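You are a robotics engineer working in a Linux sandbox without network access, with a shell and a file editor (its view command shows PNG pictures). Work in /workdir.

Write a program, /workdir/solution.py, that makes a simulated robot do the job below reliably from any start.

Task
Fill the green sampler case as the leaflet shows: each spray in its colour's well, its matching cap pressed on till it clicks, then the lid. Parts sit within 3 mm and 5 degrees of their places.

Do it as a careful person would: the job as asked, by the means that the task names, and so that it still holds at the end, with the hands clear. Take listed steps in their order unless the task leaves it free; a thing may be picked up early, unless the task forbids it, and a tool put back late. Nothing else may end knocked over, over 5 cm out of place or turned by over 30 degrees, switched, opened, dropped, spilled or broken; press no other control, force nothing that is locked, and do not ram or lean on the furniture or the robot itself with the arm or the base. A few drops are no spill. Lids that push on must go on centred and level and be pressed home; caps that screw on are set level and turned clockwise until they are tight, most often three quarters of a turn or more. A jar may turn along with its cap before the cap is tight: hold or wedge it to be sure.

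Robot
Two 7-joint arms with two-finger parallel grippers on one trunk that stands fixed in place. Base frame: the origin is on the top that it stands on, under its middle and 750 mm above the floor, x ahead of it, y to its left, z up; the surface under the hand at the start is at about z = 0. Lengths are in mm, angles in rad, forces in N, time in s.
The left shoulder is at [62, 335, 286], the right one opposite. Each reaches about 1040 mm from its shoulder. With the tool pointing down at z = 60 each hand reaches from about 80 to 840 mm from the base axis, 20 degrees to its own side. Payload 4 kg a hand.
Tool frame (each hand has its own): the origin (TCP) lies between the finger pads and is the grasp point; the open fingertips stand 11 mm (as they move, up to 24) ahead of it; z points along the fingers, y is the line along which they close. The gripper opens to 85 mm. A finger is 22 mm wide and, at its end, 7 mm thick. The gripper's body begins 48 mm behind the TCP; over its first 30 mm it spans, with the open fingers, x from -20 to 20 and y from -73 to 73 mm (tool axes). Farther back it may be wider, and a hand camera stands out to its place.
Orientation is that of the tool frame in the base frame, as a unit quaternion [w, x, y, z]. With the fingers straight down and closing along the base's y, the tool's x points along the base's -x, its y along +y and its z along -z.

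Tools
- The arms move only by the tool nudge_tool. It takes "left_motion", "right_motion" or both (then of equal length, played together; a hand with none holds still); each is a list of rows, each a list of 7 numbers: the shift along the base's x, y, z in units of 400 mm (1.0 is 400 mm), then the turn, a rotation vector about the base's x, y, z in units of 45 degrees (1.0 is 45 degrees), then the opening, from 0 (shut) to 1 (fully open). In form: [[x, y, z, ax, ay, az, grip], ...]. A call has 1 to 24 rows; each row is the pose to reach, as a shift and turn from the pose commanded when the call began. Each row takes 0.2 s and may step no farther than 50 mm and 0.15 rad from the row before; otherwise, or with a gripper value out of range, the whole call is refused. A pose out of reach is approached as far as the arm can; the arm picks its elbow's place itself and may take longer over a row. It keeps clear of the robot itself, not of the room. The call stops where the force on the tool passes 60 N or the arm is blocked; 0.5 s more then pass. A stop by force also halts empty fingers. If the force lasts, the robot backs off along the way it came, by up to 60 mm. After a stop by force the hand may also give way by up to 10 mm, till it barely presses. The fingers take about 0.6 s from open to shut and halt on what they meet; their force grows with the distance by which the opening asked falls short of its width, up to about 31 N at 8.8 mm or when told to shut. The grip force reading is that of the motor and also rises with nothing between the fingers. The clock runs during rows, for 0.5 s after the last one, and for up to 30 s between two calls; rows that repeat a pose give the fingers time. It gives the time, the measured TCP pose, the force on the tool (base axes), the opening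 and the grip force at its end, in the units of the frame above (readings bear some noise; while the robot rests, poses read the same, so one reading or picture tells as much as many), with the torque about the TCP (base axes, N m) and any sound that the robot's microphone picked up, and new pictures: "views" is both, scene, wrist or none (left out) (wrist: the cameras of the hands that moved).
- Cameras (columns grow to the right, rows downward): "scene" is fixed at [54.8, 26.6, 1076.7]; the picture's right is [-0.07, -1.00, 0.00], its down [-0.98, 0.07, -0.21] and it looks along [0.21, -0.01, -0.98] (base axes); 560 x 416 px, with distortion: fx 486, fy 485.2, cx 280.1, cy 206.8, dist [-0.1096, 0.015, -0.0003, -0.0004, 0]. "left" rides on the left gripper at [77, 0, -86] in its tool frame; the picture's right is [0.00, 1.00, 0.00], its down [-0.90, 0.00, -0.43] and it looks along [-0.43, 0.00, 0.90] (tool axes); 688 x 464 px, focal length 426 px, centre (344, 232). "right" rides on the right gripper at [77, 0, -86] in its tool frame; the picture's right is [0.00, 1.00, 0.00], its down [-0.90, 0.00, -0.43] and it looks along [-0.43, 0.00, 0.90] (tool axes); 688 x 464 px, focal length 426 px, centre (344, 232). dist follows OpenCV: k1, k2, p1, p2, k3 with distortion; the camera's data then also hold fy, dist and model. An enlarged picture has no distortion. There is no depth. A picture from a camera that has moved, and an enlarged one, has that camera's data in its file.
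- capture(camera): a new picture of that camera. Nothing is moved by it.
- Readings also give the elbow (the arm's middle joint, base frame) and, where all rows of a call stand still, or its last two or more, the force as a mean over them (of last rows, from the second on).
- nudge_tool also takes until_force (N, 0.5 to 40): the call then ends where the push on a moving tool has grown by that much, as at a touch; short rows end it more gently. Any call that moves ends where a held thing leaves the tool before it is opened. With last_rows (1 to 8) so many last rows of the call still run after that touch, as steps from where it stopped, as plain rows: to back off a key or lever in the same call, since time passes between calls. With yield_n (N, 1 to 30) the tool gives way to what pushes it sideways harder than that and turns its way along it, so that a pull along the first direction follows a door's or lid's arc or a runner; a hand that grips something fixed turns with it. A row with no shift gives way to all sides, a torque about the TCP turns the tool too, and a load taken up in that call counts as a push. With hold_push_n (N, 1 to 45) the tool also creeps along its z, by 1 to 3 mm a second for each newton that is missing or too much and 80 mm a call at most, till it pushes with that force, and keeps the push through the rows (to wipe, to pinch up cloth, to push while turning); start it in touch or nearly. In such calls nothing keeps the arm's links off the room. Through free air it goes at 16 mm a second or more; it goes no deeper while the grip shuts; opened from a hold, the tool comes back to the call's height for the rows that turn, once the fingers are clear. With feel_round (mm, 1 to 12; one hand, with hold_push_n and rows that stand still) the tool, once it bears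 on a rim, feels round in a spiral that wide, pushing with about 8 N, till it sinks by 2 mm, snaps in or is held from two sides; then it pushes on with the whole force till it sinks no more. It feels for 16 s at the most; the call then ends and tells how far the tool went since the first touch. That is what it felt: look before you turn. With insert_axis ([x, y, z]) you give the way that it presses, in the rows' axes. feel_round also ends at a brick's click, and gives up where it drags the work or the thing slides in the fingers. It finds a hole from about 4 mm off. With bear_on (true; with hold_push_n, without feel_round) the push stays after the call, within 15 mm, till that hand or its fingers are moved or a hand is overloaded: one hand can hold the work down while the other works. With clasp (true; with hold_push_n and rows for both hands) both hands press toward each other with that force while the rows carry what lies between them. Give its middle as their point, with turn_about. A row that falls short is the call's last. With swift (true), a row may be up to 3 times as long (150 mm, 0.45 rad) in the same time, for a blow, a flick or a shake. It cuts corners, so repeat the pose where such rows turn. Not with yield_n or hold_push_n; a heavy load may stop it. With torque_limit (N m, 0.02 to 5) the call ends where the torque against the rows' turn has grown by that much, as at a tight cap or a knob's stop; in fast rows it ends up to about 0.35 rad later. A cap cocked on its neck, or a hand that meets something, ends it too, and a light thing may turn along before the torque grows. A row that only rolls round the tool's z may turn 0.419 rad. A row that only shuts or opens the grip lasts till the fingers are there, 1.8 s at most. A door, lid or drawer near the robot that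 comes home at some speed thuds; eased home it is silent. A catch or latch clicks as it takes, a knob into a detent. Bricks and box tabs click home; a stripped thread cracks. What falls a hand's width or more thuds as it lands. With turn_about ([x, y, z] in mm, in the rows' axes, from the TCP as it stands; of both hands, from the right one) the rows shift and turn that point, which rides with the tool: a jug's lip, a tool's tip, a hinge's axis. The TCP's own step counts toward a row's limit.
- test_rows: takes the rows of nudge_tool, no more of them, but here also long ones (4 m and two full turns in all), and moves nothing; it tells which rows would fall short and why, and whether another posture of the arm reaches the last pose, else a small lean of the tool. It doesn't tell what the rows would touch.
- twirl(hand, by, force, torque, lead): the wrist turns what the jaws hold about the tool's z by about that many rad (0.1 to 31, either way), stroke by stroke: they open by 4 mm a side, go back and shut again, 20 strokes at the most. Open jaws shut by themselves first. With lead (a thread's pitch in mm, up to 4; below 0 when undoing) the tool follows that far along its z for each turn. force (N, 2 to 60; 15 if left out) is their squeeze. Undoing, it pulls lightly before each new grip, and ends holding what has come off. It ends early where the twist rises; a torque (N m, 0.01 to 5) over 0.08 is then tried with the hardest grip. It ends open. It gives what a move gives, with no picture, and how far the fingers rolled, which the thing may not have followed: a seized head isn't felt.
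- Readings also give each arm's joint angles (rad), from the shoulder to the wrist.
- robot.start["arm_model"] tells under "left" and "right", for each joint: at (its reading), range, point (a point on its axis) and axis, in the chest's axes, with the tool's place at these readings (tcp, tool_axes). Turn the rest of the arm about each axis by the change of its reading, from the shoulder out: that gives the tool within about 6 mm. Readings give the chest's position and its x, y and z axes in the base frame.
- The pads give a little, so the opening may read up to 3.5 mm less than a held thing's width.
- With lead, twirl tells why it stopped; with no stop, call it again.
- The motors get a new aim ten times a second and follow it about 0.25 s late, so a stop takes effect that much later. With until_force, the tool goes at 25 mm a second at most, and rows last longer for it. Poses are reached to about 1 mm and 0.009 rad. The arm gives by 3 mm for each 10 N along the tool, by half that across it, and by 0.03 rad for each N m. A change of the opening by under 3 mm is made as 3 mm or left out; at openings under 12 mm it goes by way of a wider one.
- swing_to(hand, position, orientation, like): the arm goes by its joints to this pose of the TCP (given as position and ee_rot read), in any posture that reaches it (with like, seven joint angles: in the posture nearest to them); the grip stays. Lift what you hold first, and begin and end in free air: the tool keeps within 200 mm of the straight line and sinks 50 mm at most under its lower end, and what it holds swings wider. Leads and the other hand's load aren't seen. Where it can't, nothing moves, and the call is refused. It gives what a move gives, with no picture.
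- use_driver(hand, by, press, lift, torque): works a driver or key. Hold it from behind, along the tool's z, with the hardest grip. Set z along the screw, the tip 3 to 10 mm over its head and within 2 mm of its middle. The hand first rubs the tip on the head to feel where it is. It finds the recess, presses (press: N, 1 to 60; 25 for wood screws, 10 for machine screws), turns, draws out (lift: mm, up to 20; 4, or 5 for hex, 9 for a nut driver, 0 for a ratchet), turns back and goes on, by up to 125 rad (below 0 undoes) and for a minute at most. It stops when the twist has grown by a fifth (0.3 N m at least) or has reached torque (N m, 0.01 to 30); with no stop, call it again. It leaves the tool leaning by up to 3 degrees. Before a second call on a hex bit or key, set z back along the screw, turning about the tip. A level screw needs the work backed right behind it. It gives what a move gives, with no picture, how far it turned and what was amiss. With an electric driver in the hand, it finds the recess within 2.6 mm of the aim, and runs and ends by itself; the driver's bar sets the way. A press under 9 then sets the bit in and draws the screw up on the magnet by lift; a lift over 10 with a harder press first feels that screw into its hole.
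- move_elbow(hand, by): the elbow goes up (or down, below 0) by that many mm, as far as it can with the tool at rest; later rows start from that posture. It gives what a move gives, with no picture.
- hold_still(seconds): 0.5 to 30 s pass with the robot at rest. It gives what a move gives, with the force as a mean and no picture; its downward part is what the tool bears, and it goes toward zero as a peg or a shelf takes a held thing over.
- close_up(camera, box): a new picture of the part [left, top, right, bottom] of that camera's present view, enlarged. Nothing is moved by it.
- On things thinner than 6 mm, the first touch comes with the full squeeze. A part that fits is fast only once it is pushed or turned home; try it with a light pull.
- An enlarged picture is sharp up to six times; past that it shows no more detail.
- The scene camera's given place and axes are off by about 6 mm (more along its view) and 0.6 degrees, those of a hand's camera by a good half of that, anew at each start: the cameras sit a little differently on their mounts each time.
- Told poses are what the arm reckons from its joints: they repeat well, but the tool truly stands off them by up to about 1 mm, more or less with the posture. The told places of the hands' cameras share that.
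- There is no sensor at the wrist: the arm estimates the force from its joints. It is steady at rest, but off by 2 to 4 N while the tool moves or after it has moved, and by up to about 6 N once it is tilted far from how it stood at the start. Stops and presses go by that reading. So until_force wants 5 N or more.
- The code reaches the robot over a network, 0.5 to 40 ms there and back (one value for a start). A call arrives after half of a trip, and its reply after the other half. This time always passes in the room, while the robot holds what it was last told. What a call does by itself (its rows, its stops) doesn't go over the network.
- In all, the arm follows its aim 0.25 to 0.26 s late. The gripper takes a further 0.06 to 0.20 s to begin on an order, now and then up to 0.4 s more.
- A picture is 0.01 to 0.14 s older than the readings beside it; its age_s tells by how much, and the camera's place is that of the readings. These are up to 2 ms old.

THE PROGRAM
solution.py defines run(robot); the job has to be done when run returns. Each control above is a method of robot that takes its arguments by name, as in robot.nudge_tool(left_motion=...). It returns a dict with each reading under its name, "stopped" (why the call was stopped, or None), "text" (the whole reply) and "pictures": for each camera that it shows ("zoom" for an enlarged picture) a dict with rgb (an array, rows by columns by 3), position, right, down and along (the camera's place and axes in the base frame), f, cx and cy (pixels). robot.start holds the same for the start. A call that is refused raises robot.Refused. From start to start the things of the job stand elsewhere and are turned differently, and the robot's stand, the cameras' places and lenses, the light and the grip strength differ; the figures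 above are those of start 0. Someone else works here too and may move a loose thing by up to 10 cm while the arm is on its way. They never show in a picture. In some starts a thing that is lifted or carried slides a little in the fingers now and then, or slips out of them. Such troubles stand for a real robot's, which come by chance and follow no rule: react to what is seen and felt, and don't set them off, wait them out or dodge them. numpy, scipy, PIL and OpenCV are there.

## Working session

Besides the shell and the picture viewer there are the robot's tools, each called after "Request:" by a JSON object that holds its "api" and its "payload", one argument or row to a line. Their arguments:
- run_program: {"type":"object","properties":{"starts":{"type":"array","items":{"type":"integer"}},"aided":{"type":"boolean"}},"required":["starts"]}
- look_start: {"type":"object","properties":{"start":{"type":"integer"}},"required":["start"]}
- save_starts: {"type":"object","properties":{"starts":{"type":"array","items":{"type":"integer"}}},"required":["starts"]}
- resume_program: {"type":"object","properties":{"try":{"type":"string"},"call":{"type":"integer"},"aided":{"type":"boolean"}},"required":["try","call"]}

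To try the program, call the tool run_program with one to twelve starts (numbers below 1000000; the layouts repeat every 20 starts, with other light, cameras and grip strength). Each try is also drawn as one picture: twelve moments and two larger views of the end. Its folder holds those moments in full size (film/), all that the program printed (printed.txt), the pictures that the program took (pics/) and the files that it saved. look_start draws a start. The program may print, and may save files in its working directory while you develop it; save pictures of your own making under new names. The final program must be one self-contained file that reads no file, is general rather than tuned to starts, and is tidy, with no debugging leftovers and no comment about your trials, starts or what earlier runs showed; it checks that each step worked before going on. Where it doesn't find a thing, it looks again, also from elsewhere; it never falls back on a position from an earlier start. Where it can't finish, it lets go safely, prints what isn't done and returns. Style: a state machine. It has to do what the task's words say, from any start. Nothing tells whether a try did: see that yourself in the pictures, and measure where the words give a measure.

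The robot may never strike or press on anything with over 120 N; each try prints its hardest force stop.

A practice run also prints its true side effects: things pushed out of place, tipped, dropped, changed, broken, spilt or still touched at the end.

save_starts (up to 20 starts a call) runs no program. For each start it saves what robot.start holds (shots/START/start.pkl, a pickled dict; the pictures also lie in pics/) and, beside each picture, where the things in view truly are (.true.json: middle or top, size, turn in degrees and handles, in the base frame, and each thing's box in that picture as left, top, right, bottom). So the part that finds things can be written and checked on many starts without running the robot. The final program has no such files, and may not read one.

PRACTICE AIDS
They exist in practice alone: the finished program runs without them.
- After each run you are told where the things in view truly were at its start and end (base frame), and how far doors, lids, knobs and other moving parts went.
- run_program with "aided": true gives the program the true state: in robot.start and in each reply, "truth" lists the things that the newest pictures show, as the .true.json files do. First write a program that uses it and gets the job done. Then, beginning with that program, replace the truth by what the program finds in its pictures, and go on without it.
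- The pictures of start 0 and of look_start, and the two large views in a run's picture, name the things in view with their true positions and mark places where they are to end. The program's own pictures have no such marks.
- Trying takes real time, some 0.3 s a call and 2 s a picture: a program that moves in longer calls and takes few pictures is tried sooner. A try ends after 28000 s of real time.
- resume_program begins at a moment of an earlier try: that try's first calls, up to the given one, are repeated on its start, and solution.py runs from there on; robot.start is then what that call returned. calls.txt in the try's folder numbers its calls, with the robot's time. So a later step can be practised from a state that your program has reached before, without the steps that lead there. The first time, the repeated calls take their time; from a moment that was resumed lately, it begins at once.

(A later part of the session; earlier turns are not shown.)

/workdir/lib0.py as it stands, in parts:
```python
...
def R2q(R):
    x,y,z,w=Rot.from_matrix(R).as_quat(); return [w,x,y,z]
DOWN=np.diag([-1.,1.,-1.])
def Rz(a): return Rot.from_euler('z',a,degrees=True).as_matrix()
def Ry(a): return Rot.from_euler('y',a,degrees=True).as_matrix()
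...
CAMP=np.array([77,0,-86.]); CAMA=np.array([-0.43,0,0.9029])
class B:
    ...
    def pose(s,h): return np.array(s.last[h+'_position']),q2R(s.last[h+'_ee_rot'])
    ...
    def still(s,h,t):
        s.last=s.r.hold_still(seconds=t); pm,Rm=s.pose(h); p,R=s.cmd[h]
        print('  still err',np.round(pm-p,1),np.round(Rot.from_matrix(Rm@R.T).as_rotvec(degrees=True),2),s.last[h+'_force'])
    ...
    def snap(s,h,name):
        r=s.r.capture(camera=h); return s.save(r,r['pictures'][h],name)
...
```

Request:
{"api": "run_program", "payload": {
  "starts": [0],
  "aided": true
}}

```text
start 0: the program ran to its end; ended at 54 s after 37 calls; force stops 0; side effects: none; picture: runs/003_start0/film.png
truly, at the start (base frame, mm): sampler case middle [284.0, 73.0, 25.0], turned -162.0 degrees; foam insert middle [469.0, 359.0, 32.0], turned -129.0 degrees; sampler lid middle [417.0, -188.0, 44.0], turned -90.0 degrees; yellow sample spray middle [275.0, 202.0, 44.0], turned -90.0 degrees; pink sample spray middle [274.0, 346.0, 44.0], turned -90.0 degrees; purple sample spray middle [275.0, 154.0, 44.0], turned -90.0 degrees; blue sample spray middle [274.0, 298.0, 44.0], turned -90.0 degrees; orange sample spray middle [275.0, 250.0, 44.0], turned -90.0 degrees; yellow spray cap middle [361.0, -80.0, 18.0], turned -169.0 degrees; pink spray cap middle [226.0, -283.0, 18.0], turned 167.0 degrees; purple spray cap middle [175.0, -137.0, 8.0], turned -166.0 degrees; blue spray cap middle [364.0, -289.0, 18.0], turned -174.0 degrees; orange spray cap middle [177.0, -55.0, 9.0], turned 172.0 degrees; sampler leaflet middle [622.0, 0.0, 133.0], turned -87.0 degrees; sampler kit board middle [333.0, 46.0, 11.0], turned -90.0 degrees
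truly, at the end (base frame, mm): sampler case middle [284.0, 73.0, 25.0], turned -162.0 degrees; foam insert middle [469.0, 359.0, 32.0], turned -129.0 degrees; sampler lid middle [435.0, -163.0, 44.0], turned -91.0 degrees; yellow sample spray middle [275.0, 202.0, 44.0], turned -90.0 degrees; pink sample spray middle [274.0, 346.0, 44.0], turned -90.0 degrees; purple sample spray middle [275.0, 154.0, 44.0], turned -90.0 degrees; blue sample spray middle [274.0, 298.0, 44.0], turned -90.0 degrees; yellow spray cap middle [359.0, -80.0, 17.0], turned -170.0 degrees; pink spray cap middle [224.0, -282.0, 17.0], turned 168.0 degrees; purple spray cap middle [175.0, -137.0, 8.0], turned -166.0 degrees; blue spray cap middle [362.0, -289.0, 17.0], turned -174.0 degrees; orange spray cap middle [177.0, -55.0, 9.0], turned 172.0 degrees; sampler kit board middle [333.0, 46.0, 11.0], turned -90.0 degrees; sampler leaflet middle [622.0, 0.0, 133.0], turned -87.0 degrees
left go [330 330 300] err [ 0.4 -0.3 -0.5] [ 0.12 -0.46  0.  ] None [0.2, -1.1, 0.5] 85.3
  still err [ 0.6 -0.2 -0.3] [0. 0. 0.] [0.1, -0.8, 0.0]
  still err [-0.4 -0.1 -0.4] [0. 0. 0.] [0.7, -0.2, -0.8]
  still err [-0.3 -0.1 -0.4] [0. 0. 0.] [0.7, -0.2, -0.7]
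left go [204.2 250.  134.4] err [55.5 35.2 73. ] [ 0.25 12.95 -0.05] None [-0.2, 0.1, 0.8] 85.3
  still err [55.4 35.2 73. ] [ 0.14 12.95 -0.08] [0.0, 0.1, 1.0]
left go [330 330 300] err [55.  34.6 73. ] [ 0.23 13.1   0.23] None [0.7, -0.2, -0.3] 85.3
left go [501.6 359.  164.2] err [ -1.1  26.5 107.1] [ 0.22  7.13 -0.05] stopped in row 4 (left hand): the arm was blocked (hand on something outside); the commanded pose is now the measured one [1.0, -0.3, 0.7] 85.3
  still err [ 0.1  0.1 -0.1] [-0.03  0.   -0.11] [1.1, -0.2, 0.7]
left go [394.8 401.8 149.5] err [-0.1  0.1  0. ] [ 0.1  -0.03  0.02] None [-0.3, -0.5, 1.2] 85.3
left go [330 330 300] err [0.1 0.1 0.4] [ 0.23 -0.11 -0.11] None [1.4, -1.3, 0.4] 85.3
left go [316.6  73.  150.2] err [-0.5  0.3 -0.1] [-0.14  0.04 -0.09] None [0.0, -0.8, 0.0] 85.3
left go [258.2 143.8 146.5] err [ 3.2 -3.2  0.3] [1.2  2.02 2.95] None [-0.4, -0.8, -0.2] 85.3
left go [330 330 300] err [ 3.3 -3.5  0.7] [-0.11  1.95  3.21] None [-0.1, -0.2, 0.5] 85.3
right go [393.6 -80.  107.2] err [-0.4 -0.3 -0.2] [-0.14 -0.09 -0.09] None [-0.1, -1.9, -0.5] 85.3
right go [ 361.  -155.4  139.5] err [ 0.2 -0.2 -0. ] [-0.03  0.09 -0.07] None [0.1, -0.4, -2.2] 85.3
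right go [ 417.  -284.6  186.8] err [-24.1  52.7 -19.5] [ 0.12  0.11 -0.15] None [-0.9, 1.1, -1.4] 85.3
right go [ 320.4 -188.   186.8] err [-23.1  52.4 -19.4] [ 0.   -0.08  0.  ] None [-0.6, 0.0, -1.0] 85.3
right go [258.2   2.2 146.5] err [-23.6  53.  -19.3] [-0.07 -0.05 -0.34] None [-0.4, -0.4, -0.7] 85.3
right go [209.6 -55.  148.2] err [-23.1  53.  -19.3] [0.   0.15 0.  ] None [0.5, -0.5, 0.0] 85.3
right go [ 392.9 -121.9  201.4] err [-23.3  52.7 -18.8] [ 0.3  -0.1  -0.14] None [-1.1, -0.1, -0.9] 85.3
right go [338.9 -19.4 145.6] err [-23.4  52.9 -19.4] [-0.01 -0.07  0.13] None [0.8, 0.3, -1.3] 85.3
[{'name': 'sampler case', 'centre': [284.0, 73.0, 25.0], 'size': [178.0, 50.0, 32.0], 'yaw': -162.0, 'tilt': 0, 'foot_top_z': [9.0, 41.0]}, {'name': 'foam insert', 'centre': [469.0, 359.0, 32.0], 'size': [171.0, 43.0, 46.0], 'yaw': -129.0, 'tilt': 7, 'foot_top_z': [0.0, 63.0]}]
```

View /workdir/runs/003_start0/film.png

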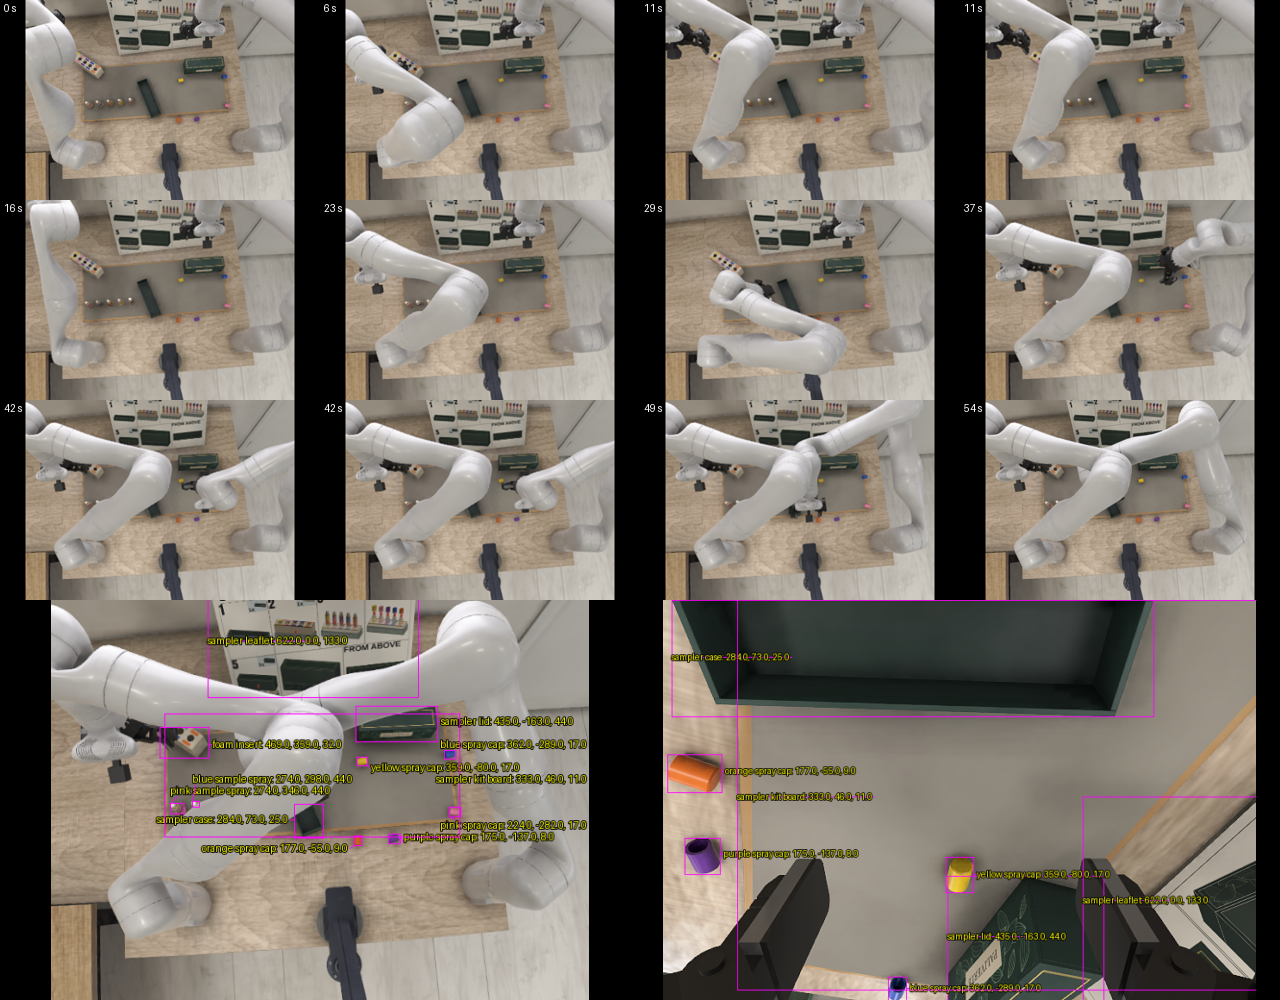

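```bash
cd /workdir; cat > mont.py <<'EOF'
import sys,cv2,numpy as np
out,cols,sc=sys.argv[1],int(sys.argv[2]),float(sys.argv[3]); fs=sys.argv[4:]
ims=[]
for f in fs:
    im=cv2.imread(f); 
    im=cv2.resize(im,(int(688*sc),int(464*sc)),interpolation=cv2.INTER_AREA)
    cv2.putText(im,'/'.join(f.split('/')[-3:])[-34:],(3,14),0,0.45,(0,255,255),1); ims.append(im)
while len(ims)%cols: ims.append(ims[0]*0)
cv2.imwrite(out,np.vstack([np.hstack(ims[i:i+cols]) for i in range(0,len(ims),cols)]))
EOF
cd runs/003_start0; cat calls.txt | tr '\n' ';'; python3 ../../mont.py ../../my/a.png 3 0.8 s1.png s2.png i1.png i2.png i3.png c1.png c2.png k1.png k2.png l1.png l2.png c3.png k3.png l3.png k4.png; python3 -c "
import pickle
for n in 's1 i1 i3 c1 c2 k1 k2 l1 l2 c3 k3 l3 k4'.split():
    d=pickle.load(open(n+'.pkl','rb'))['read']; print(n,d['time'],d['left_joint angles'],d['right_joint angles'],[t['centre'] for t in d['truth'] if 'lid' in t['name']])
"
```

```text
1 2.5 s nudge_tool;2 3.5 s hold_still;3 4.5 s hold_still;4 6.0 s hold_still;5 8.0 s nudge_tool;6 9.6 s hold_still;7 9.6 s capture;8 9.6 s close_up;9 11.2 s nudge_tool;10 14.6 s nudge_tool;11 16.1 s hold_still;12 16.1 s capture;13 16.2 s close_up;14 19.4 s nudge_tool;15 19.4 s capture;16 22.8 s nudge_tool;17 25.3 s nudge_tool;18 25.3 s capture;19 28.8 s nudge_tool;20 28.8 s capture;21 31.3 s nudge_tool;22 33.5 s nudge_tool;23 33.5 s close_up;24 37.3 s nudge_tool;25 37.3 s close_up;26 38.8 s nudge_tool;27 38.8 s capture;28 42.4 s nudge_tool;29 42.4 s capture;30 45.3 s nudge_tool;31 45.3 s capture;32 48.7 s nudge_tool;33 48.7 s close_up;34 51.8 s nudge_tool;35 51.9 s capture;36 53.6 s nudge_tool;37 53.6 s close_up;Traceback (most recent call last):
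  File "<string>", line 4, in <module>
    d=pickle.load(open(n+'.pkl','rb'))['read']; print(n,d['time'],d['left_joint angles'],d['right_joint angles'],[t['centre'] for t in d['truth'] if 'lid' in t['name']])
                                                        ~^^^^^^^^
KeyError: 'time'
```

View /workdir/my/a.png

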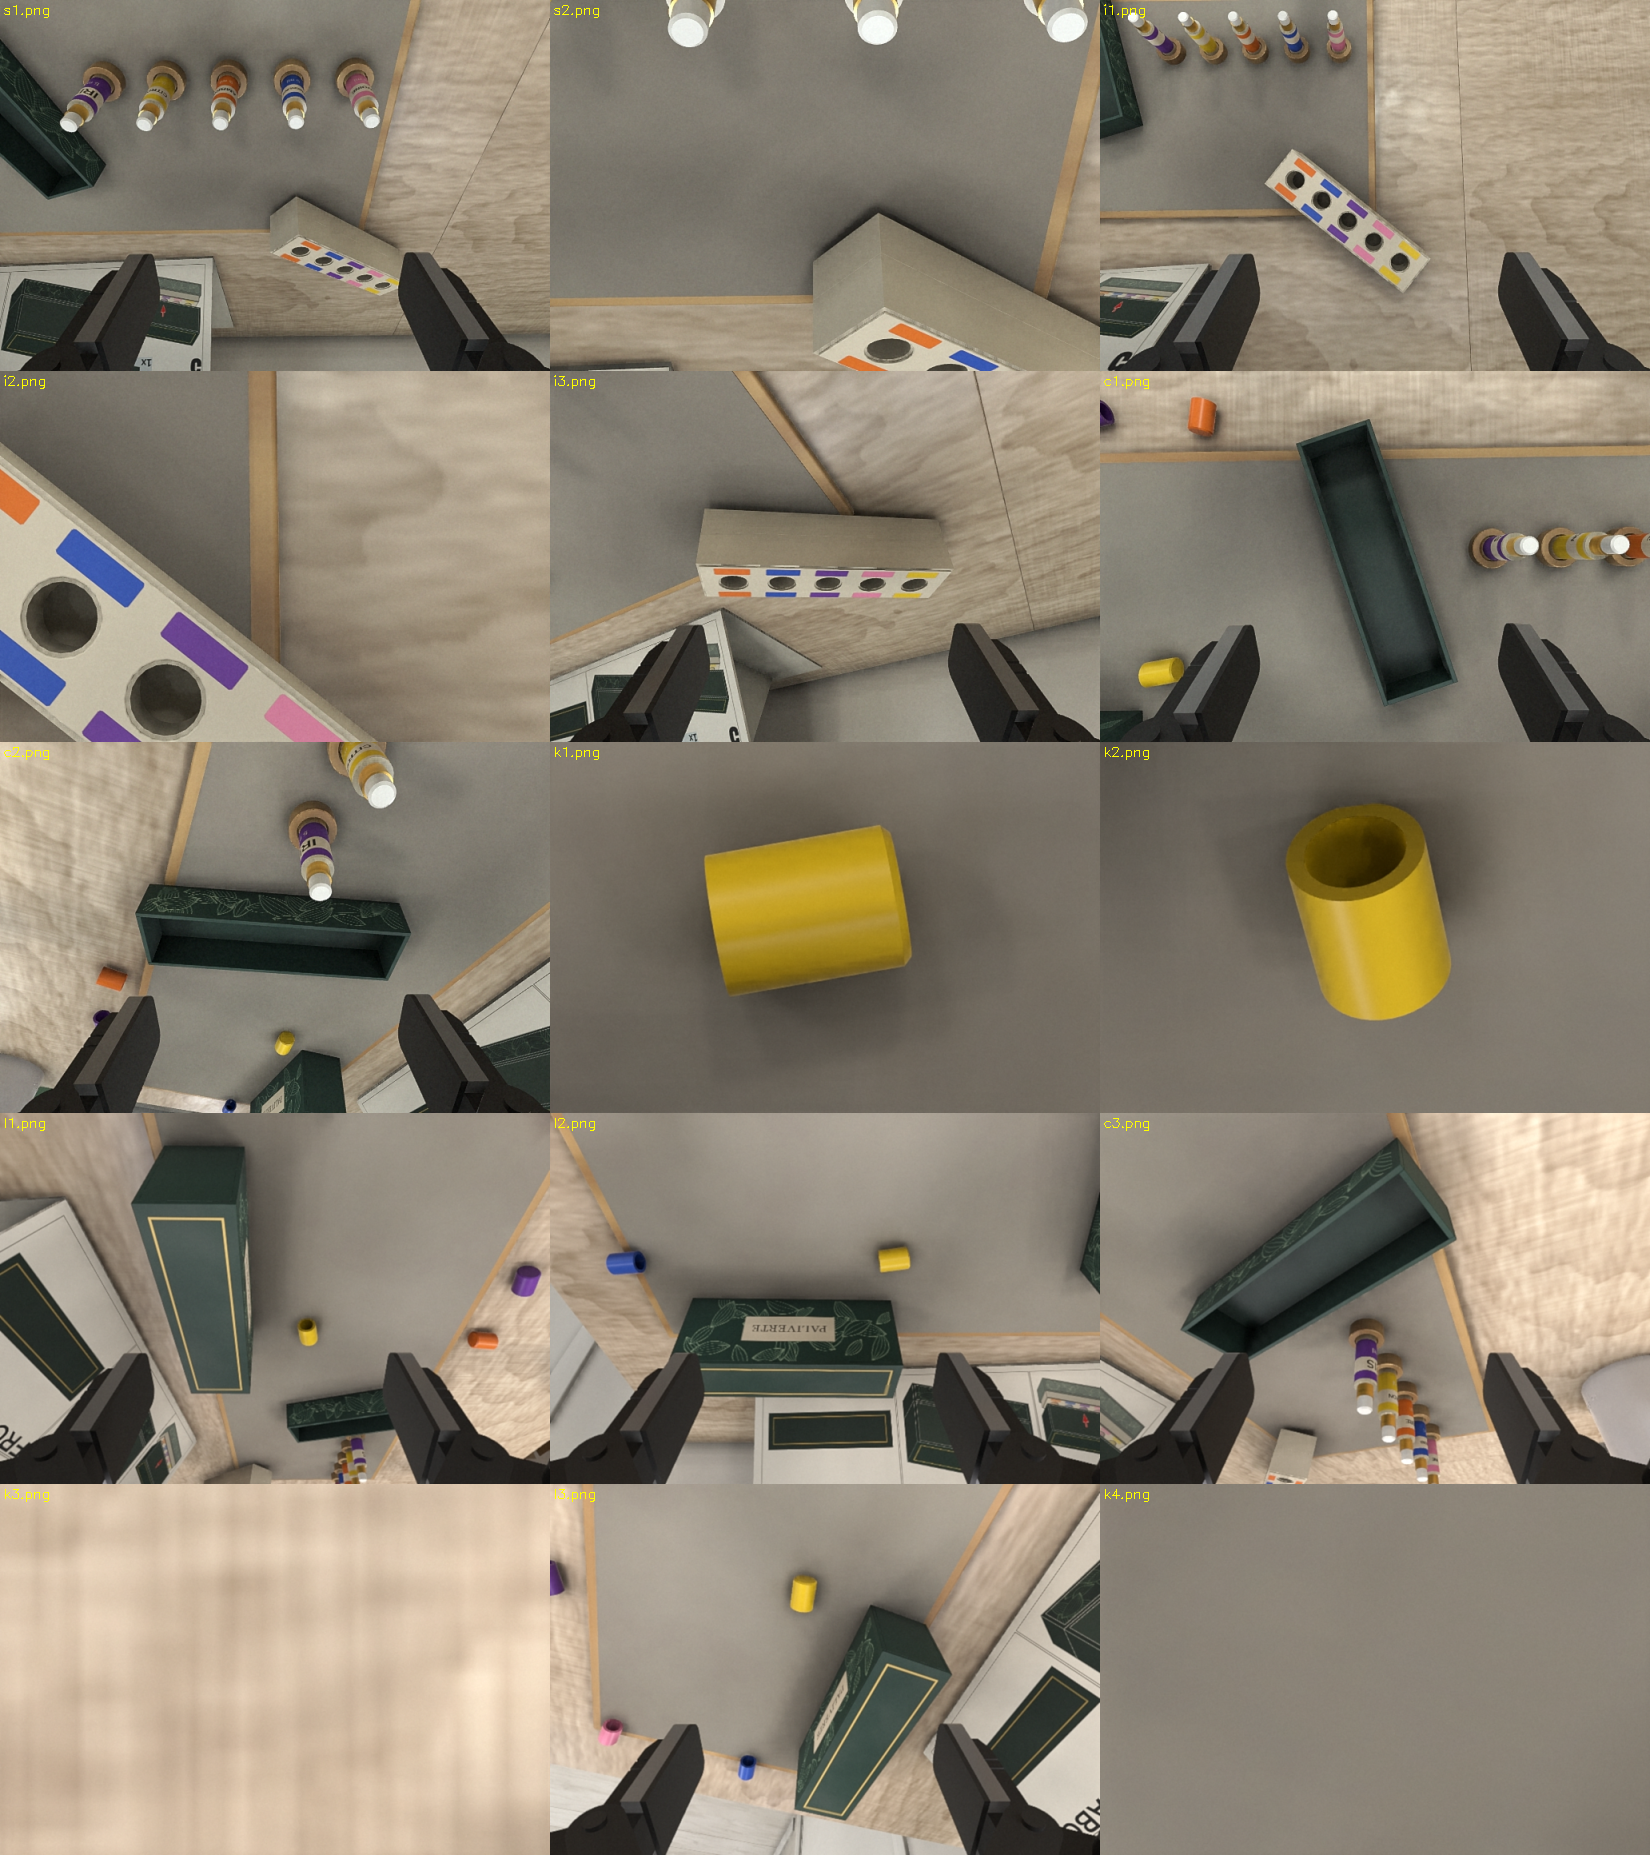

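```bash
cd /workdir; cat > t_kin.py <<'EOF'
import pickle,numpy as np
from scipy.spatial.transform import Rotation as Rot
np.set_printoptions(precision=2,suppress=True,linewidth=150)
for s in (0,7):
  d=pickle.load(open(f'shots/{s}/start.pkl','rb'))
  for h in ('left','right'):
    m=d['arm_model'][h]
    P=np.array(m['point']+[m['tcp']]);A=np.array(m['axis']);T=np.array(m['tool_axes']).T
    for i in range(7):
        R=Rot.from_rotvec(-m['at'][i]*A[i]/np.linalg.norm(A[i])).as_matrix()
        P[i+1:]=(P[i+1:]-P[i])@R.T+P[i];A[i+1:]=A[i+1:]@R.T;T=R@T
    print(h);print(np.hstack([P[:7],A]));print(P[7],T.ravel())
EOF
python3 t_kin.py
```

```text
left
[[  60.    330.   -128.3     0.      0.     -1.  ]
 [  60.03  335.37    0.     -0.      1.      0.  ]
 [  59.97  341.71  210.39    0.     -0.      1.  ]
 [  60.03  335.38  420.76    0.      1.      0.  ]
 [  60.02  328.96  629.21    0.     -0.      1.  ]
 [  60.03  328.78  735.16    0.      1.      0.  ]
 [  60.08  328.57  902.66   -0.     -0.      1.  ]]
[  60.05  328.52 1044.66] [-1. -0. -0.  0. -1. -0. -0. -0.  1.]
right
[[  60.   -330.   -128.3     0.      0.      1.  ]
 [  59.99 -335.4    -0.     -0.      1.      0.  ]
 [  59.98 -341.79  210.43   -0.      0.     -1.  ]
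 [  60.03 -335.35  420.78    0.      1.      0.  ]
 [  60.04 -329.03  629.2    -0.      0.     -1.  ]
 [  60.02 -328.88  735.14    0.      1.      0.  ]
 [  59.99 -328.65  902.54    0.      0.     -1.  ]]
[  59.99 -328.68 1044.64] [-1. -0. -0.  0. -1. -0. -0. -0.  1.]
left
[[  60.    330.   -128.3     0.      0.     -1.  ]
 [  59.95  335.38    0.     -0.      1.      0.  ]
 [  60.01  341.77  210.39   -0.      0.      1.  ]
 [  59.93  335.44  420.76   -0.      1.      0.  ]
 [  59.95  329.07  629.27   -0.      0.      1.  ]
 [  59.9   328.91  735.16   -0.      1.     -0.  ]
 [  59.93  328.75  902.56   -0.      0.      1.  ]]
[  59.86  328.85 1044.66] [-1.  0. -0. -0. -1.  0. -0.  0.  1.]
right
[[  60.   -330.   -128.3     0.      0.      1.  ]
 [  60.03 -335.34   -0.     -0.      1.      0.  ]
 [  59.99 -341.76  210.39   -0.      0.     -1.  ]
 [  60.01 -335.4   420.82    0.      1.     -0.  ]
 [  60.04 -328.94  629.25   -0.      0.     -1.  ]
 [  60.06 -328.76  735.17   -0.      1.     -0.  ]
 [  60.04 -328.6   902.67    0.      0.     -1.  ]]
[  60.04 -328.53 1044.67] [-1. -0. -0.  0. -1. -0. -0. -0.  1.]
```

```bash
cd /workdir; cat > kin0.py <<'EOF'
def unit(v): return v/np.linalg.norm(v,axis=-1,keepdims=True)
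class Kin:
    def __init__(s,model,chest):
        P=np.array(model['point']+[model['tcp']],float);A=unit(np.array(model['axis'],float));T=np.array(model['tool_axes']).T
        for i in range(7):
            R=Rot.from_rotvec(-model['at'][i]*A[i]).as_matrix()
            P[i+1:]=(P[i+1:]-P[i])@R.T+P[i];A[i+1:]=A[i+1:]@R.T;T=R@T
        s.P=P+chest; s.A=A; s.T=T; s.S=s.P[1]; s.sign=np.sign(A.sum(1)); s.L=np.diff(P[[1,3,5,7],2]); s.lim=np.array(model['range'])
    def zyz(s,M):
        b=np.arccos(np.clip(M[:,2,2],-1,1)); a=np.arctan2(M[:,1,2],M[:,0,2]); c=np.arctan2(M[:,2,1],-M[:,2,0])
        w=lambda x:(x+np.pi)%(2*np.pi)-np.pi
        return np.stack([a,b,c],1),np.stack([w(a+np.pi),-b,w(c+np.pi)],1)
    def ik(s,p,R,psi):
        W=p-s.L[2]*R[:,2]; d=np.linalg.norm(W-s.S); a,b=s.L[:2]
        c=(d*d-a*a-b*b)/(2*a*b)
        if abs(c)>=1: return np.zeros((0,7)),np.zeros(0),np.zeros((0,3))
        u=(W-s.S)/d; up=unit(np.array([0,0,1.])-u*u[2]); side=np.cross(up,u)
        k=(d*d+a*a-b*b)/(2*d); r=np.sqrt(a*a-k*k)
        E=s.S+k*u+r*(np.cos(psi)[:,None]*up+np.sin(psi)[:,None]*side)
        z3=(E-s.S)/a; z4=(W-E)/b; y=unit(np.cross(z3,z4))
        R3=np.stack([np.cross(y,z3),y,z3],2); R4=np.stack([np.cross(y,z4),y,z4],2)
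        M=R4.transpose(0,2,1)@(R@s.T.T)
        Q=np.vstack([np.hstack([q1,np.full((len(psi),1),np.arccos(c)),q2]) for q1 in s.zyz(R3) for q2 in s.zyz(M)])*s.sign
        return Q,np.tile(psi,4),np.tile(E,(4,1))
EOF
cat lib0.py kin0.py > solution.py; cat >> solution.py <<'EOF'
def run(robot):
    np.set_printoptions(precision=2,suppress=True,linewidth=150)
    b=B(robot); K={h:Kin(robot.start['arm_model'][h],np.array(robot.start['chest position'])) for h in b.g}
    def swing(h,p,R,psi,br=0):
        Q,_,E=K[h].ik(np.array(p,float),R,np.radians([psi])); q=Q[br]
        t=b.last['time']
        try: b.last=robot.swing_to(hand=h,position=list(map(float,p)),orientation=R2q(R),like=q.tolist())
        except robot.Refused as e: print('REFUSED',e,q); return False
        b.cmd[h]=(np.array(p,float),R); pm,Rm=b.pose(h)
        print('swing',h,p,psi,q,'->',np.array(b.last[h+'_joint angles']),'err',pm-p,Rot.from_matrix(Rm@R.T).as_rotvec(degrees=True),'dt',b.last['time']-t,b.last['stopped'])
        return True
    def go(h,*a,**k):
        t=b.last['time']; b.go(h,*a,**k); print('     ',np.array(b.last[h+'_joint angles']),b.last['time']-t)
    swing('left',[330,400,300],DOWN,20); print(b.last['text'])
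    for psi,yaw in ((0,60),(-30,60),(30,60),(-10,150),(-10,0)):
        swing('right',[300,-100,250],Rz(yaw)@DOWN,psi); b.still('right',0.5)
        go('right',[300,-100,150]); go('right',[300,-100,149]); go('right',[300,-100,250],hold=3)
    r=robot.test_rows(right_motion=[[0,0,-0.2,0,0,0,1]]); print(r)
    r=robot.test_rows(right_motion=[[-0.2,-0.3,-0.2,0,0,0,1],[-0.4,-0.6,-0.2,0,0,0,1]]); print(r)
    swing('right',[300,-100,200],Rz(90)@Ry(-45)@DOWN,0)
    swing('right',[300,-100,200],Rz(-90)@Ry(45)@DOWN,0)
    swing('right',[132,-354,100],Rz(180)@Ry(-45)@DOWN,0)
    go('right',[132,-354,50])
EOF
```

```text
(no output)
```

Request:
{"api": "run_program", "payload": {
  "starts": [0]
}}

```text
start 0: the program ran to its end; ended at 133 s after 32 calls; force stops 0; side effects: none; picture: runs/004_start0/film.png
truly, at the start (base frame, mm): sampler case middle [284.0, 73.0, 25.0], turned -162.0 degrees; foam insert middle [469.0, 359.0, 32.0], turned -129.0 degrees; sampler lid middle [417.0, -188.0, 44.0], turned -90.0 degrees; yellow sample spray middle [275.0, 202.0, 44.0], turned -90.0 degrees; pink sample spray middle [274.0, 346.0, 44.0], turned -90.0 degrees; purple sample spray middle [275.0, 154.0, 44.0], turned -90.0 degrees; blue sample spray middle [274.0, 298.0, 44.0], turned -90.0 degrees; orange sample spray middle [275.0, 250.0, 44.0], turned -90.0 degrees; yellow spray cap middle [361.0, -80.0, 18.0], turned -169.0 degrees; pink spray cap middle [226.0, -283.0, 18.0], turned 167.0 degrees; purple spray cap middle [175.0, -137.0, 8.0], turned -166.0 degrees; blue spray cap middle [364.0, -289.0, 18.0], turned -174.0 degrees; orange spray cap middle [177.0, -55.0, 9.0], turned 172.0 degrees; sampler leaflet middle [622.0, 0.0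, 133.0], turned -87.0 degrees; sampler kit board middle [333.0, 46.0, 11.0], turned -90.0 degrees
truly, at the end (base frame, mm): sampler case middle [284.0, 73.0, 25.0], turned -162.0 degrees; foam insert middle [469.0, 359.0, 32.0], turned -129.0 degrees; sampler lid middle [417.0, -188.0, 44.0], turned -90.0 degrees; yellow sample spray middle [275.0, 202.0, 44.0], turned -90.0 degrees; pink sample spray middle [274.0, 346.0, 44.0], turned -90.0 degrees; purple sample spray middle [275.0, 154.0, 44.0], turned -90.0 degrees; blue sample spray middle [274.0, 298.0, 44.0], turned -90.0 degrees; orange sample spray middle [275.0, 250.0, 44.0], turned -90.0 degrees; yellow spray cap middle [361.0, -80.0, 18.0], turned -169.0 degrees; pink spray cap middle [226.0, -283.0, 18.0], turned 167.0 degrees; purple spray cap middle [175.0, -137.0, 8.0], turned -166.0 degrees; blue spray cap middle [364.0, -289.0, 18.0], turned -174.0 degrees; orange spray cap middle [177.0, -55.0, 9.0], turned 172.0 degrees
 0.03 -0.02] dt 6.5 None
  still err [0.2 0.  0.4] [-0.11  0.03 -0.02] [0.1, -1.4, -2.0]
right go [ 300 -100  150] err [-0.3 -0.2  0. ] [-0.16  0.28 -0.02] None [0.7, -0.7, 0.7] 85.3
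      [ 0.22  0.38 -0.7   2.09  0.33  0.8  -1.64] 1.0999999999999943
right go [ 300 -100  149] err [-0.4 -0.1  0.1] [-0.11  0.03 -0.02] None [0.8, -0.4, 1.1] 85.3
      [ 0.22  0.38 -0.69  2.09  0.34  0.79 -1.64] 0.9000000000000057
right go [ 300 -100  250] err [-0.1 -0.3  0. ] [-0.11  0.03 -0.02] None [-0.3, 0.3, -2.4] 85.3
      [ 0.08  0.2  -0.8   1.9   0.16  1.11 -1.46] 1.7000000000000028
swing right [300, -100, 250] -10 [ 0.07  0.18 -0.82  1.91  0.15  1.11  2.19] -> [ 0.06  0.2  -0.82  1.9   0.16  1.1   2.2 ] err [ 0.1  0.  -0.5] [ 0.23 -0.11  0.11] dt 11.299999999999997 None
  still err [ 0.1  0.  -0.5] [ 0.23 -0.11  0.  ] [0.7, -0.8, -1.1]
right go [ 300 -100  150] err [-0.8  0.3  0.1] [0.11 0.   0.11] None [-0.3, -0.8, -0.2] 85.3
      [ 0.19  0.38 -0.73  2.09  0.35  0.79  2.  ] 1.0999999999999943
right go [ 300 -100  149] err [ 0.1 -0.4  0. ] [0.11 0.   0.11] None [-0.2, -1.2, -0.3] 85.3
      [ 0.19  0.38 -0.73  2.09  0.36  0.79  2.  ] 0.7000000000000028
right go [ 300 -100  250] err [-0.4  0.3 -0.2] [0.11 0.   0.11] None [-0.5, -0.8, -2.4] 85.3
      [ 0.05  0.21 -0.84  1.9   0.17  1.11  2.19] 1.7000000000000028
{'stopped': None, 'text': 'every row is in reach', 'every row is in reach': '', 'pictures': {}}
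{'stopped': None, 'text': "right hand would fall short: row 2 (row 2: the arm would meet the robot's body; short by 93.0 mm and 0.0 rad; no clear posture reaches the last pose from here)", 'right hand would fall short': "row 2 (row 2: the arm would meet the robot's body; short by 93.0 mm and 0.0 rad; no clear posture reaches the last pose from here)", 'pictures': {}}
swing right [300, -100, 200] 0 [ 0.07  0.22 -0.    2.43 -1.18  0.87 -0.66] -> [ 0.01  0.22 -0.03  2.44 -1.17  0.87 -0.65] err [-0.3 -0.5 -0.4] [ 0.08 -0.15 -0.06] dt 9.0 None
swing right [300, -100, 200] 0 [ 0.07  0.22 -0.    2.43 -1.18  0.87  2.48] -> [-0.    0.22 -0.05  2.43 -1.16  0.87  2.48] err [0.  0.2 0.1] [-0.03  0.17 -0.19] dt 9.700000000000003 None
swing right [132, -354, 100] 0 [-0.06  0.62 -0.    2.37  0.06  0.94  0.01] -> [-0.07  0.61  0.02  2.37  0.07  0.94  0.03] err [-0.2 -0.1 -0.2] [ 0.13 -0.18  0.32] dt 7.799999999999983 None
right go [ 132 -354   50] err [-0.6 -0.2  0. ] [0.13 0.03 0.32] None [0.7, -1.8, 0.1] 85.3
      [-0.07  0.79  0.02  2.38  0.07  0.76  0.02] 0.9000000000000057
```

```bash
cd /workdir; cat $(ls -d runs/* | tail -1)/printed.txt | head -52
```

```text
swing left [330, 400, 300] 20 [-1.89  0.24 -1.92  1.93  0.23  1.3   3.04] -> [-1.56  0.53 -1.87  1.91  0.51  1.42  2.71] err [-0.5 -0.6  0. ] [-0.34  0.    0.23] dt 15.9 None
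time: 15.9
left_position: [329.5, 399.4, 300.0]
left_ee_rot: [0.0, -0.002, 1.0, -0.003]
left_force: [-0.1, -1.8, 0.7]
left_ft_torque: [0.46, -0.03, 0.16]
left_finger_gap: 85.3
left_finger_force: 0.1
left_joint angles: [-1.557, 0.529, -1.866, 1.906, 0.506, 1.422, 2.705]
left_elbow: [49.1, 537.0, 652.0]
right_position: [440.1, -132.3, 299.7]
right_ee_rot: [0.001, 0.001, 1.0, 0.0]
right_force: [0.0, -0.1, -0.1]
right_ft_torque: [0.01, 0.0, -0.01]
right_finger_gap: 85.3
right_finger_force: 0.1
right_joint angles: [0.003, 0.375, -0.682, 1.508, 0.241, 1.342, 2.435]
right_elbow: [211.0, -335.9, 678.9]
chest position: [0.1, 0.1, 285.9]
chest axes: [[1.0, 0.0, 0.0], [0.0, 1.0, 0.0], [0.0, 0.0, 1.0]]
swing right [300, -100, 250] 0 [ 0.78  0.13  0.    1.91  0.    1.1  -2.87] -> [ 0.73  0.13 -0.03  1.92  0.01  1.1  -2.86] err [0.6 0.3 0.2] [-0.26 -0.02  0.1 ] dt 15.9 None
  still err [0.6 0.3 0.1] [-0.26 -0.02  0.1 ] [1.6, 0.1, -0.1]
right go [ 300 -100  150] err [-0.2  0.1 -0.4] [-0.31  0.08  0.1 ] None [0.5, -0.2, -1.0] 85.3
      [ 0.74  0.29 -0.03  2.1   0.02  0.75 -2.88] 1.1000000000000014
right go [ 300 -100  149] err [-0.4  0.2 -0.3] [-0.26 -0.02  0.1 ] None [-0.2, 0.2, -0.8] 85.3
      [ 0.74  0.29 -0.03  2.11  0.02  0.75 -2.88] 0.7000000000000028
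right go [ 300 -100  250] err [-0.3  0.1  0.3] [-0.26 -0.02  0.1 ] None [0.0, 0.5, -1.8] 85.3
      [ 0.74  0.13 -0.03  1.92  0.01  1.1  -2.86] 1.7999999999999972
swing right [300, -100, 250] -30 [-0.28  0.4  -1.42  1.91  0.43  1.2   2.9 ] -> [-0.27  0.45 -1.41  1.89  0.47  1.21  2.89] err [ 0.2  0.2 -0.1] [ 0.16 -0.04  0.1 ] dt 17.200000000000003 None
  still err [ 0.1  0.1 -0.1] [ 0.16 -0.04  0.1 ] [0.8, 0.4, -1.6]
right go [ 300 -100  150] err [-0.6  0.8  0.1] [0.  0.  0.1] None [-0.6, -0.4, 0.1] 85.3
      [-0.09  0.61 -1.23  2.08  0.71  0.97  2.66] 1.1000000000000014
right go [ 300 -100  149] err [-0.3  0.1  0. ] [ 0.16 -0.04  0.1 ] None [-0.7, 0.3, 0.1] 85.3
      [-0.09  0.61 -1.23  2.08  0.72  0.96  2.66] 0.6999999999999957
right go [ 300 -100  250] err [-0.6  0.   0. ] [0.  0.  0.1] None [1.1, 0.0, -2.1] 85.3
      [-0.28  0.53 -1.5   1.89  0.56  1.26  2.79] 1.7000000000000028
swing right [300, -100, 250] 30 [ 1.84  0.4   1.42  1.91 -0.43  1.2  -2.36] -> [ 1.9   0.35  1.48  1.95 -0.37  1.19 -2.37] err [0. 0. 0.] [-0.16  0.04  0.1 ] dt 15.499999999999993 None
  still err [ 0.   0.  -0.1] [-0.16  0.04  0.1 ] [0.4, -1.1, -0.7]
right go [ 300 -100  150] err [-0.2 -0.9 -0.2] [-0.21  0.14  0.1 ] None [0.4, 0.4, -1.5] 85.3
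      [ 1.65  0.5   1.23  2.13 -0.6   0.93 -2.16] 1.0999999999999943
right go [ 300 -100  149] err [-0.2  0.4  0.3] [-0.16  0.04  0.1 ] None [1.1, 0.1, -0.8] 85.3
      [ 1.65  0.5   1.23  2.13 -0.6   0.92 -2.16] 0.7000000000000028
right go [ 300 -100  250] err [ 0.3 -0.4 -0.5] [-0.16  0.04  0.1 ] None [0.4, 0.8, -2.8] 85.3
      [ 1.89  0.34  1.46  1.95 -0.36  1.18 -2.38] 1.7000000000000028
swing right [300, -100, 250] -10 [ 0.07  0.18 -0.82  1.91  0.15  1.11 -1.48] -> [ 0.08  0.2  -0.8   1.9   0.16  1.11 -1.46] err [0.2 0.  0.5] [-0.11  0.03 -0.02] dt 6.5 None
  still err [0.2 0.  0.4] [-0.11  0.03 -0.02] [0.1, -1.4, -2.0]
right go [ 300 -100  150] err [-0.3 -0.2  0. ] [-0.16  0.28 -0.02] None [0.7, -0.7, 0.7] 85.3
      [ 0.22  0.38 -0.7   2.09  0.33  0.8  -1.64] 1.0999999999999943
right go [ 300 -100  149] err [-0.4 -0.1  0.1] [-0.11  0.03 -0.02] None [0.8, -0.4, 1.1] 85.3
      [ 0.22  0.38 -0.69  2.09  0.34  0.79 -1.64] 0.9000000000000057
right go [ 300 -100  250] err [-0.1 -0.3  0. ] [-0.11  0.03 -0.02] None [-0.3, 0.3, -2.4] 85.3
      [ 0.08  0.2  -0.8   1.9   0.16  1.11 -1.46] 1.7000000000000028
```

```bash
cd /workdir; cat >> kin0.py <<'EOF'
def mkswing(b,robot):
    K={h:Kin(robot.start['arm_model'][h],np.array(robot.start['chest position'])) for h in b.g}
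    def swing(h,p,R,psi0=None):
        if psi0 is None: psi0=15 if h=='left' else -15
        psi=np.radians(np.arange(-60,61,5.))
        Q,ps,E=K[h].ik(np.array(p,float),R,psi); q0=np.array(b.last[h+'_joint angles'])
        m=np.minimum(Q-K[h].lim[:,0],K[h].lim[:,1]-Q).min(1)
        c=np.abs(ps-np.radians(psi0))*2+10*np.maximum(0,0.4-m)+(Q[:,1]<0)*2+(Q[:,5]<0)*2+0.2*np.abs(Q-q0).max(1); q=Q[np.argmin(c)]
        t=b.last['time']
        try: b.last=robot.swing_to(hand=h,position=list(map(float,p)),orientation=R2q(R),like=q.tolist())
        except robot.Refused as e: print('REFUSED',e,q); return False
        b.cmd[h]=(np.array(p,float),R); pm,Rm=b.pose(h)
        if np.abs(pm-p).max()>1.5 or b.last['stopped']: print('swing',h,p,q,'->',np.array(b.last[h+'_joint angles']),'err',pm-p,b.last['stopped'])
        return True
    return swing
EOF
cat lib0.py kin0.py > solution.py; cat >> solution.py <<'EOF'
def run(robot):
    np.set_printoptions(precision=2,suppress=True,linewidth=150)
    b=B(robot); swing=mkswing(b,robot)
    for h,s in (('left',1),('right',-1)):
        p=b.cmd[h][0]; b.go(h,[min(p[0],420),p[1],380],quiet=True)
    for h,s in (('left',1),('right',-1)):
        views=[([300,s*200,390],Rz(180)@Ry(25.5)@DOWN),([370,s*200,300],Rz(180)@DOWN),([370,s*200,300],Rz(180+s*70)@DOWN),([370,s*200,300],Rz(180-s*70)@DOWN),([330,s*100,200],Rz(180+s*20)@DOWN)]
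        for i,(p,R) in enumerate(views):
            if i==0: swing(h,p,R)
            else: b.go(h,p,R,hold=4,quiet=True)
            b.snap(h,f'{h}{i}')
        b.go(h,[330,s*400,350],Rz(180)@DOWN,quiet=True)
    if abs(robot.start['left_position'][0]-525.2)<0.3:
        swing('right',[330,-150,250],Rz(180)@DOWN)
        R=Rz(-90)@Ry(25.5-90)@DOWN
        swing('left',np.array([330,200,330])-R@CAMP,R)
        b.snap('left','g1'); b.go('right',g=0.25,hold=5); b.snap('left','g2'); b.snap('right','g2r')
        b.go('right',R=Rz(270)@DOWN,hold=3); b.snap('left','g3'); b.go('right',g=1,hold=5); b.snap('left','g4'); b.go('right',g=0,hold=5); b.snap('left','g5'); b.snap('right','g5r')
EOF
```

```text
(no output)
```

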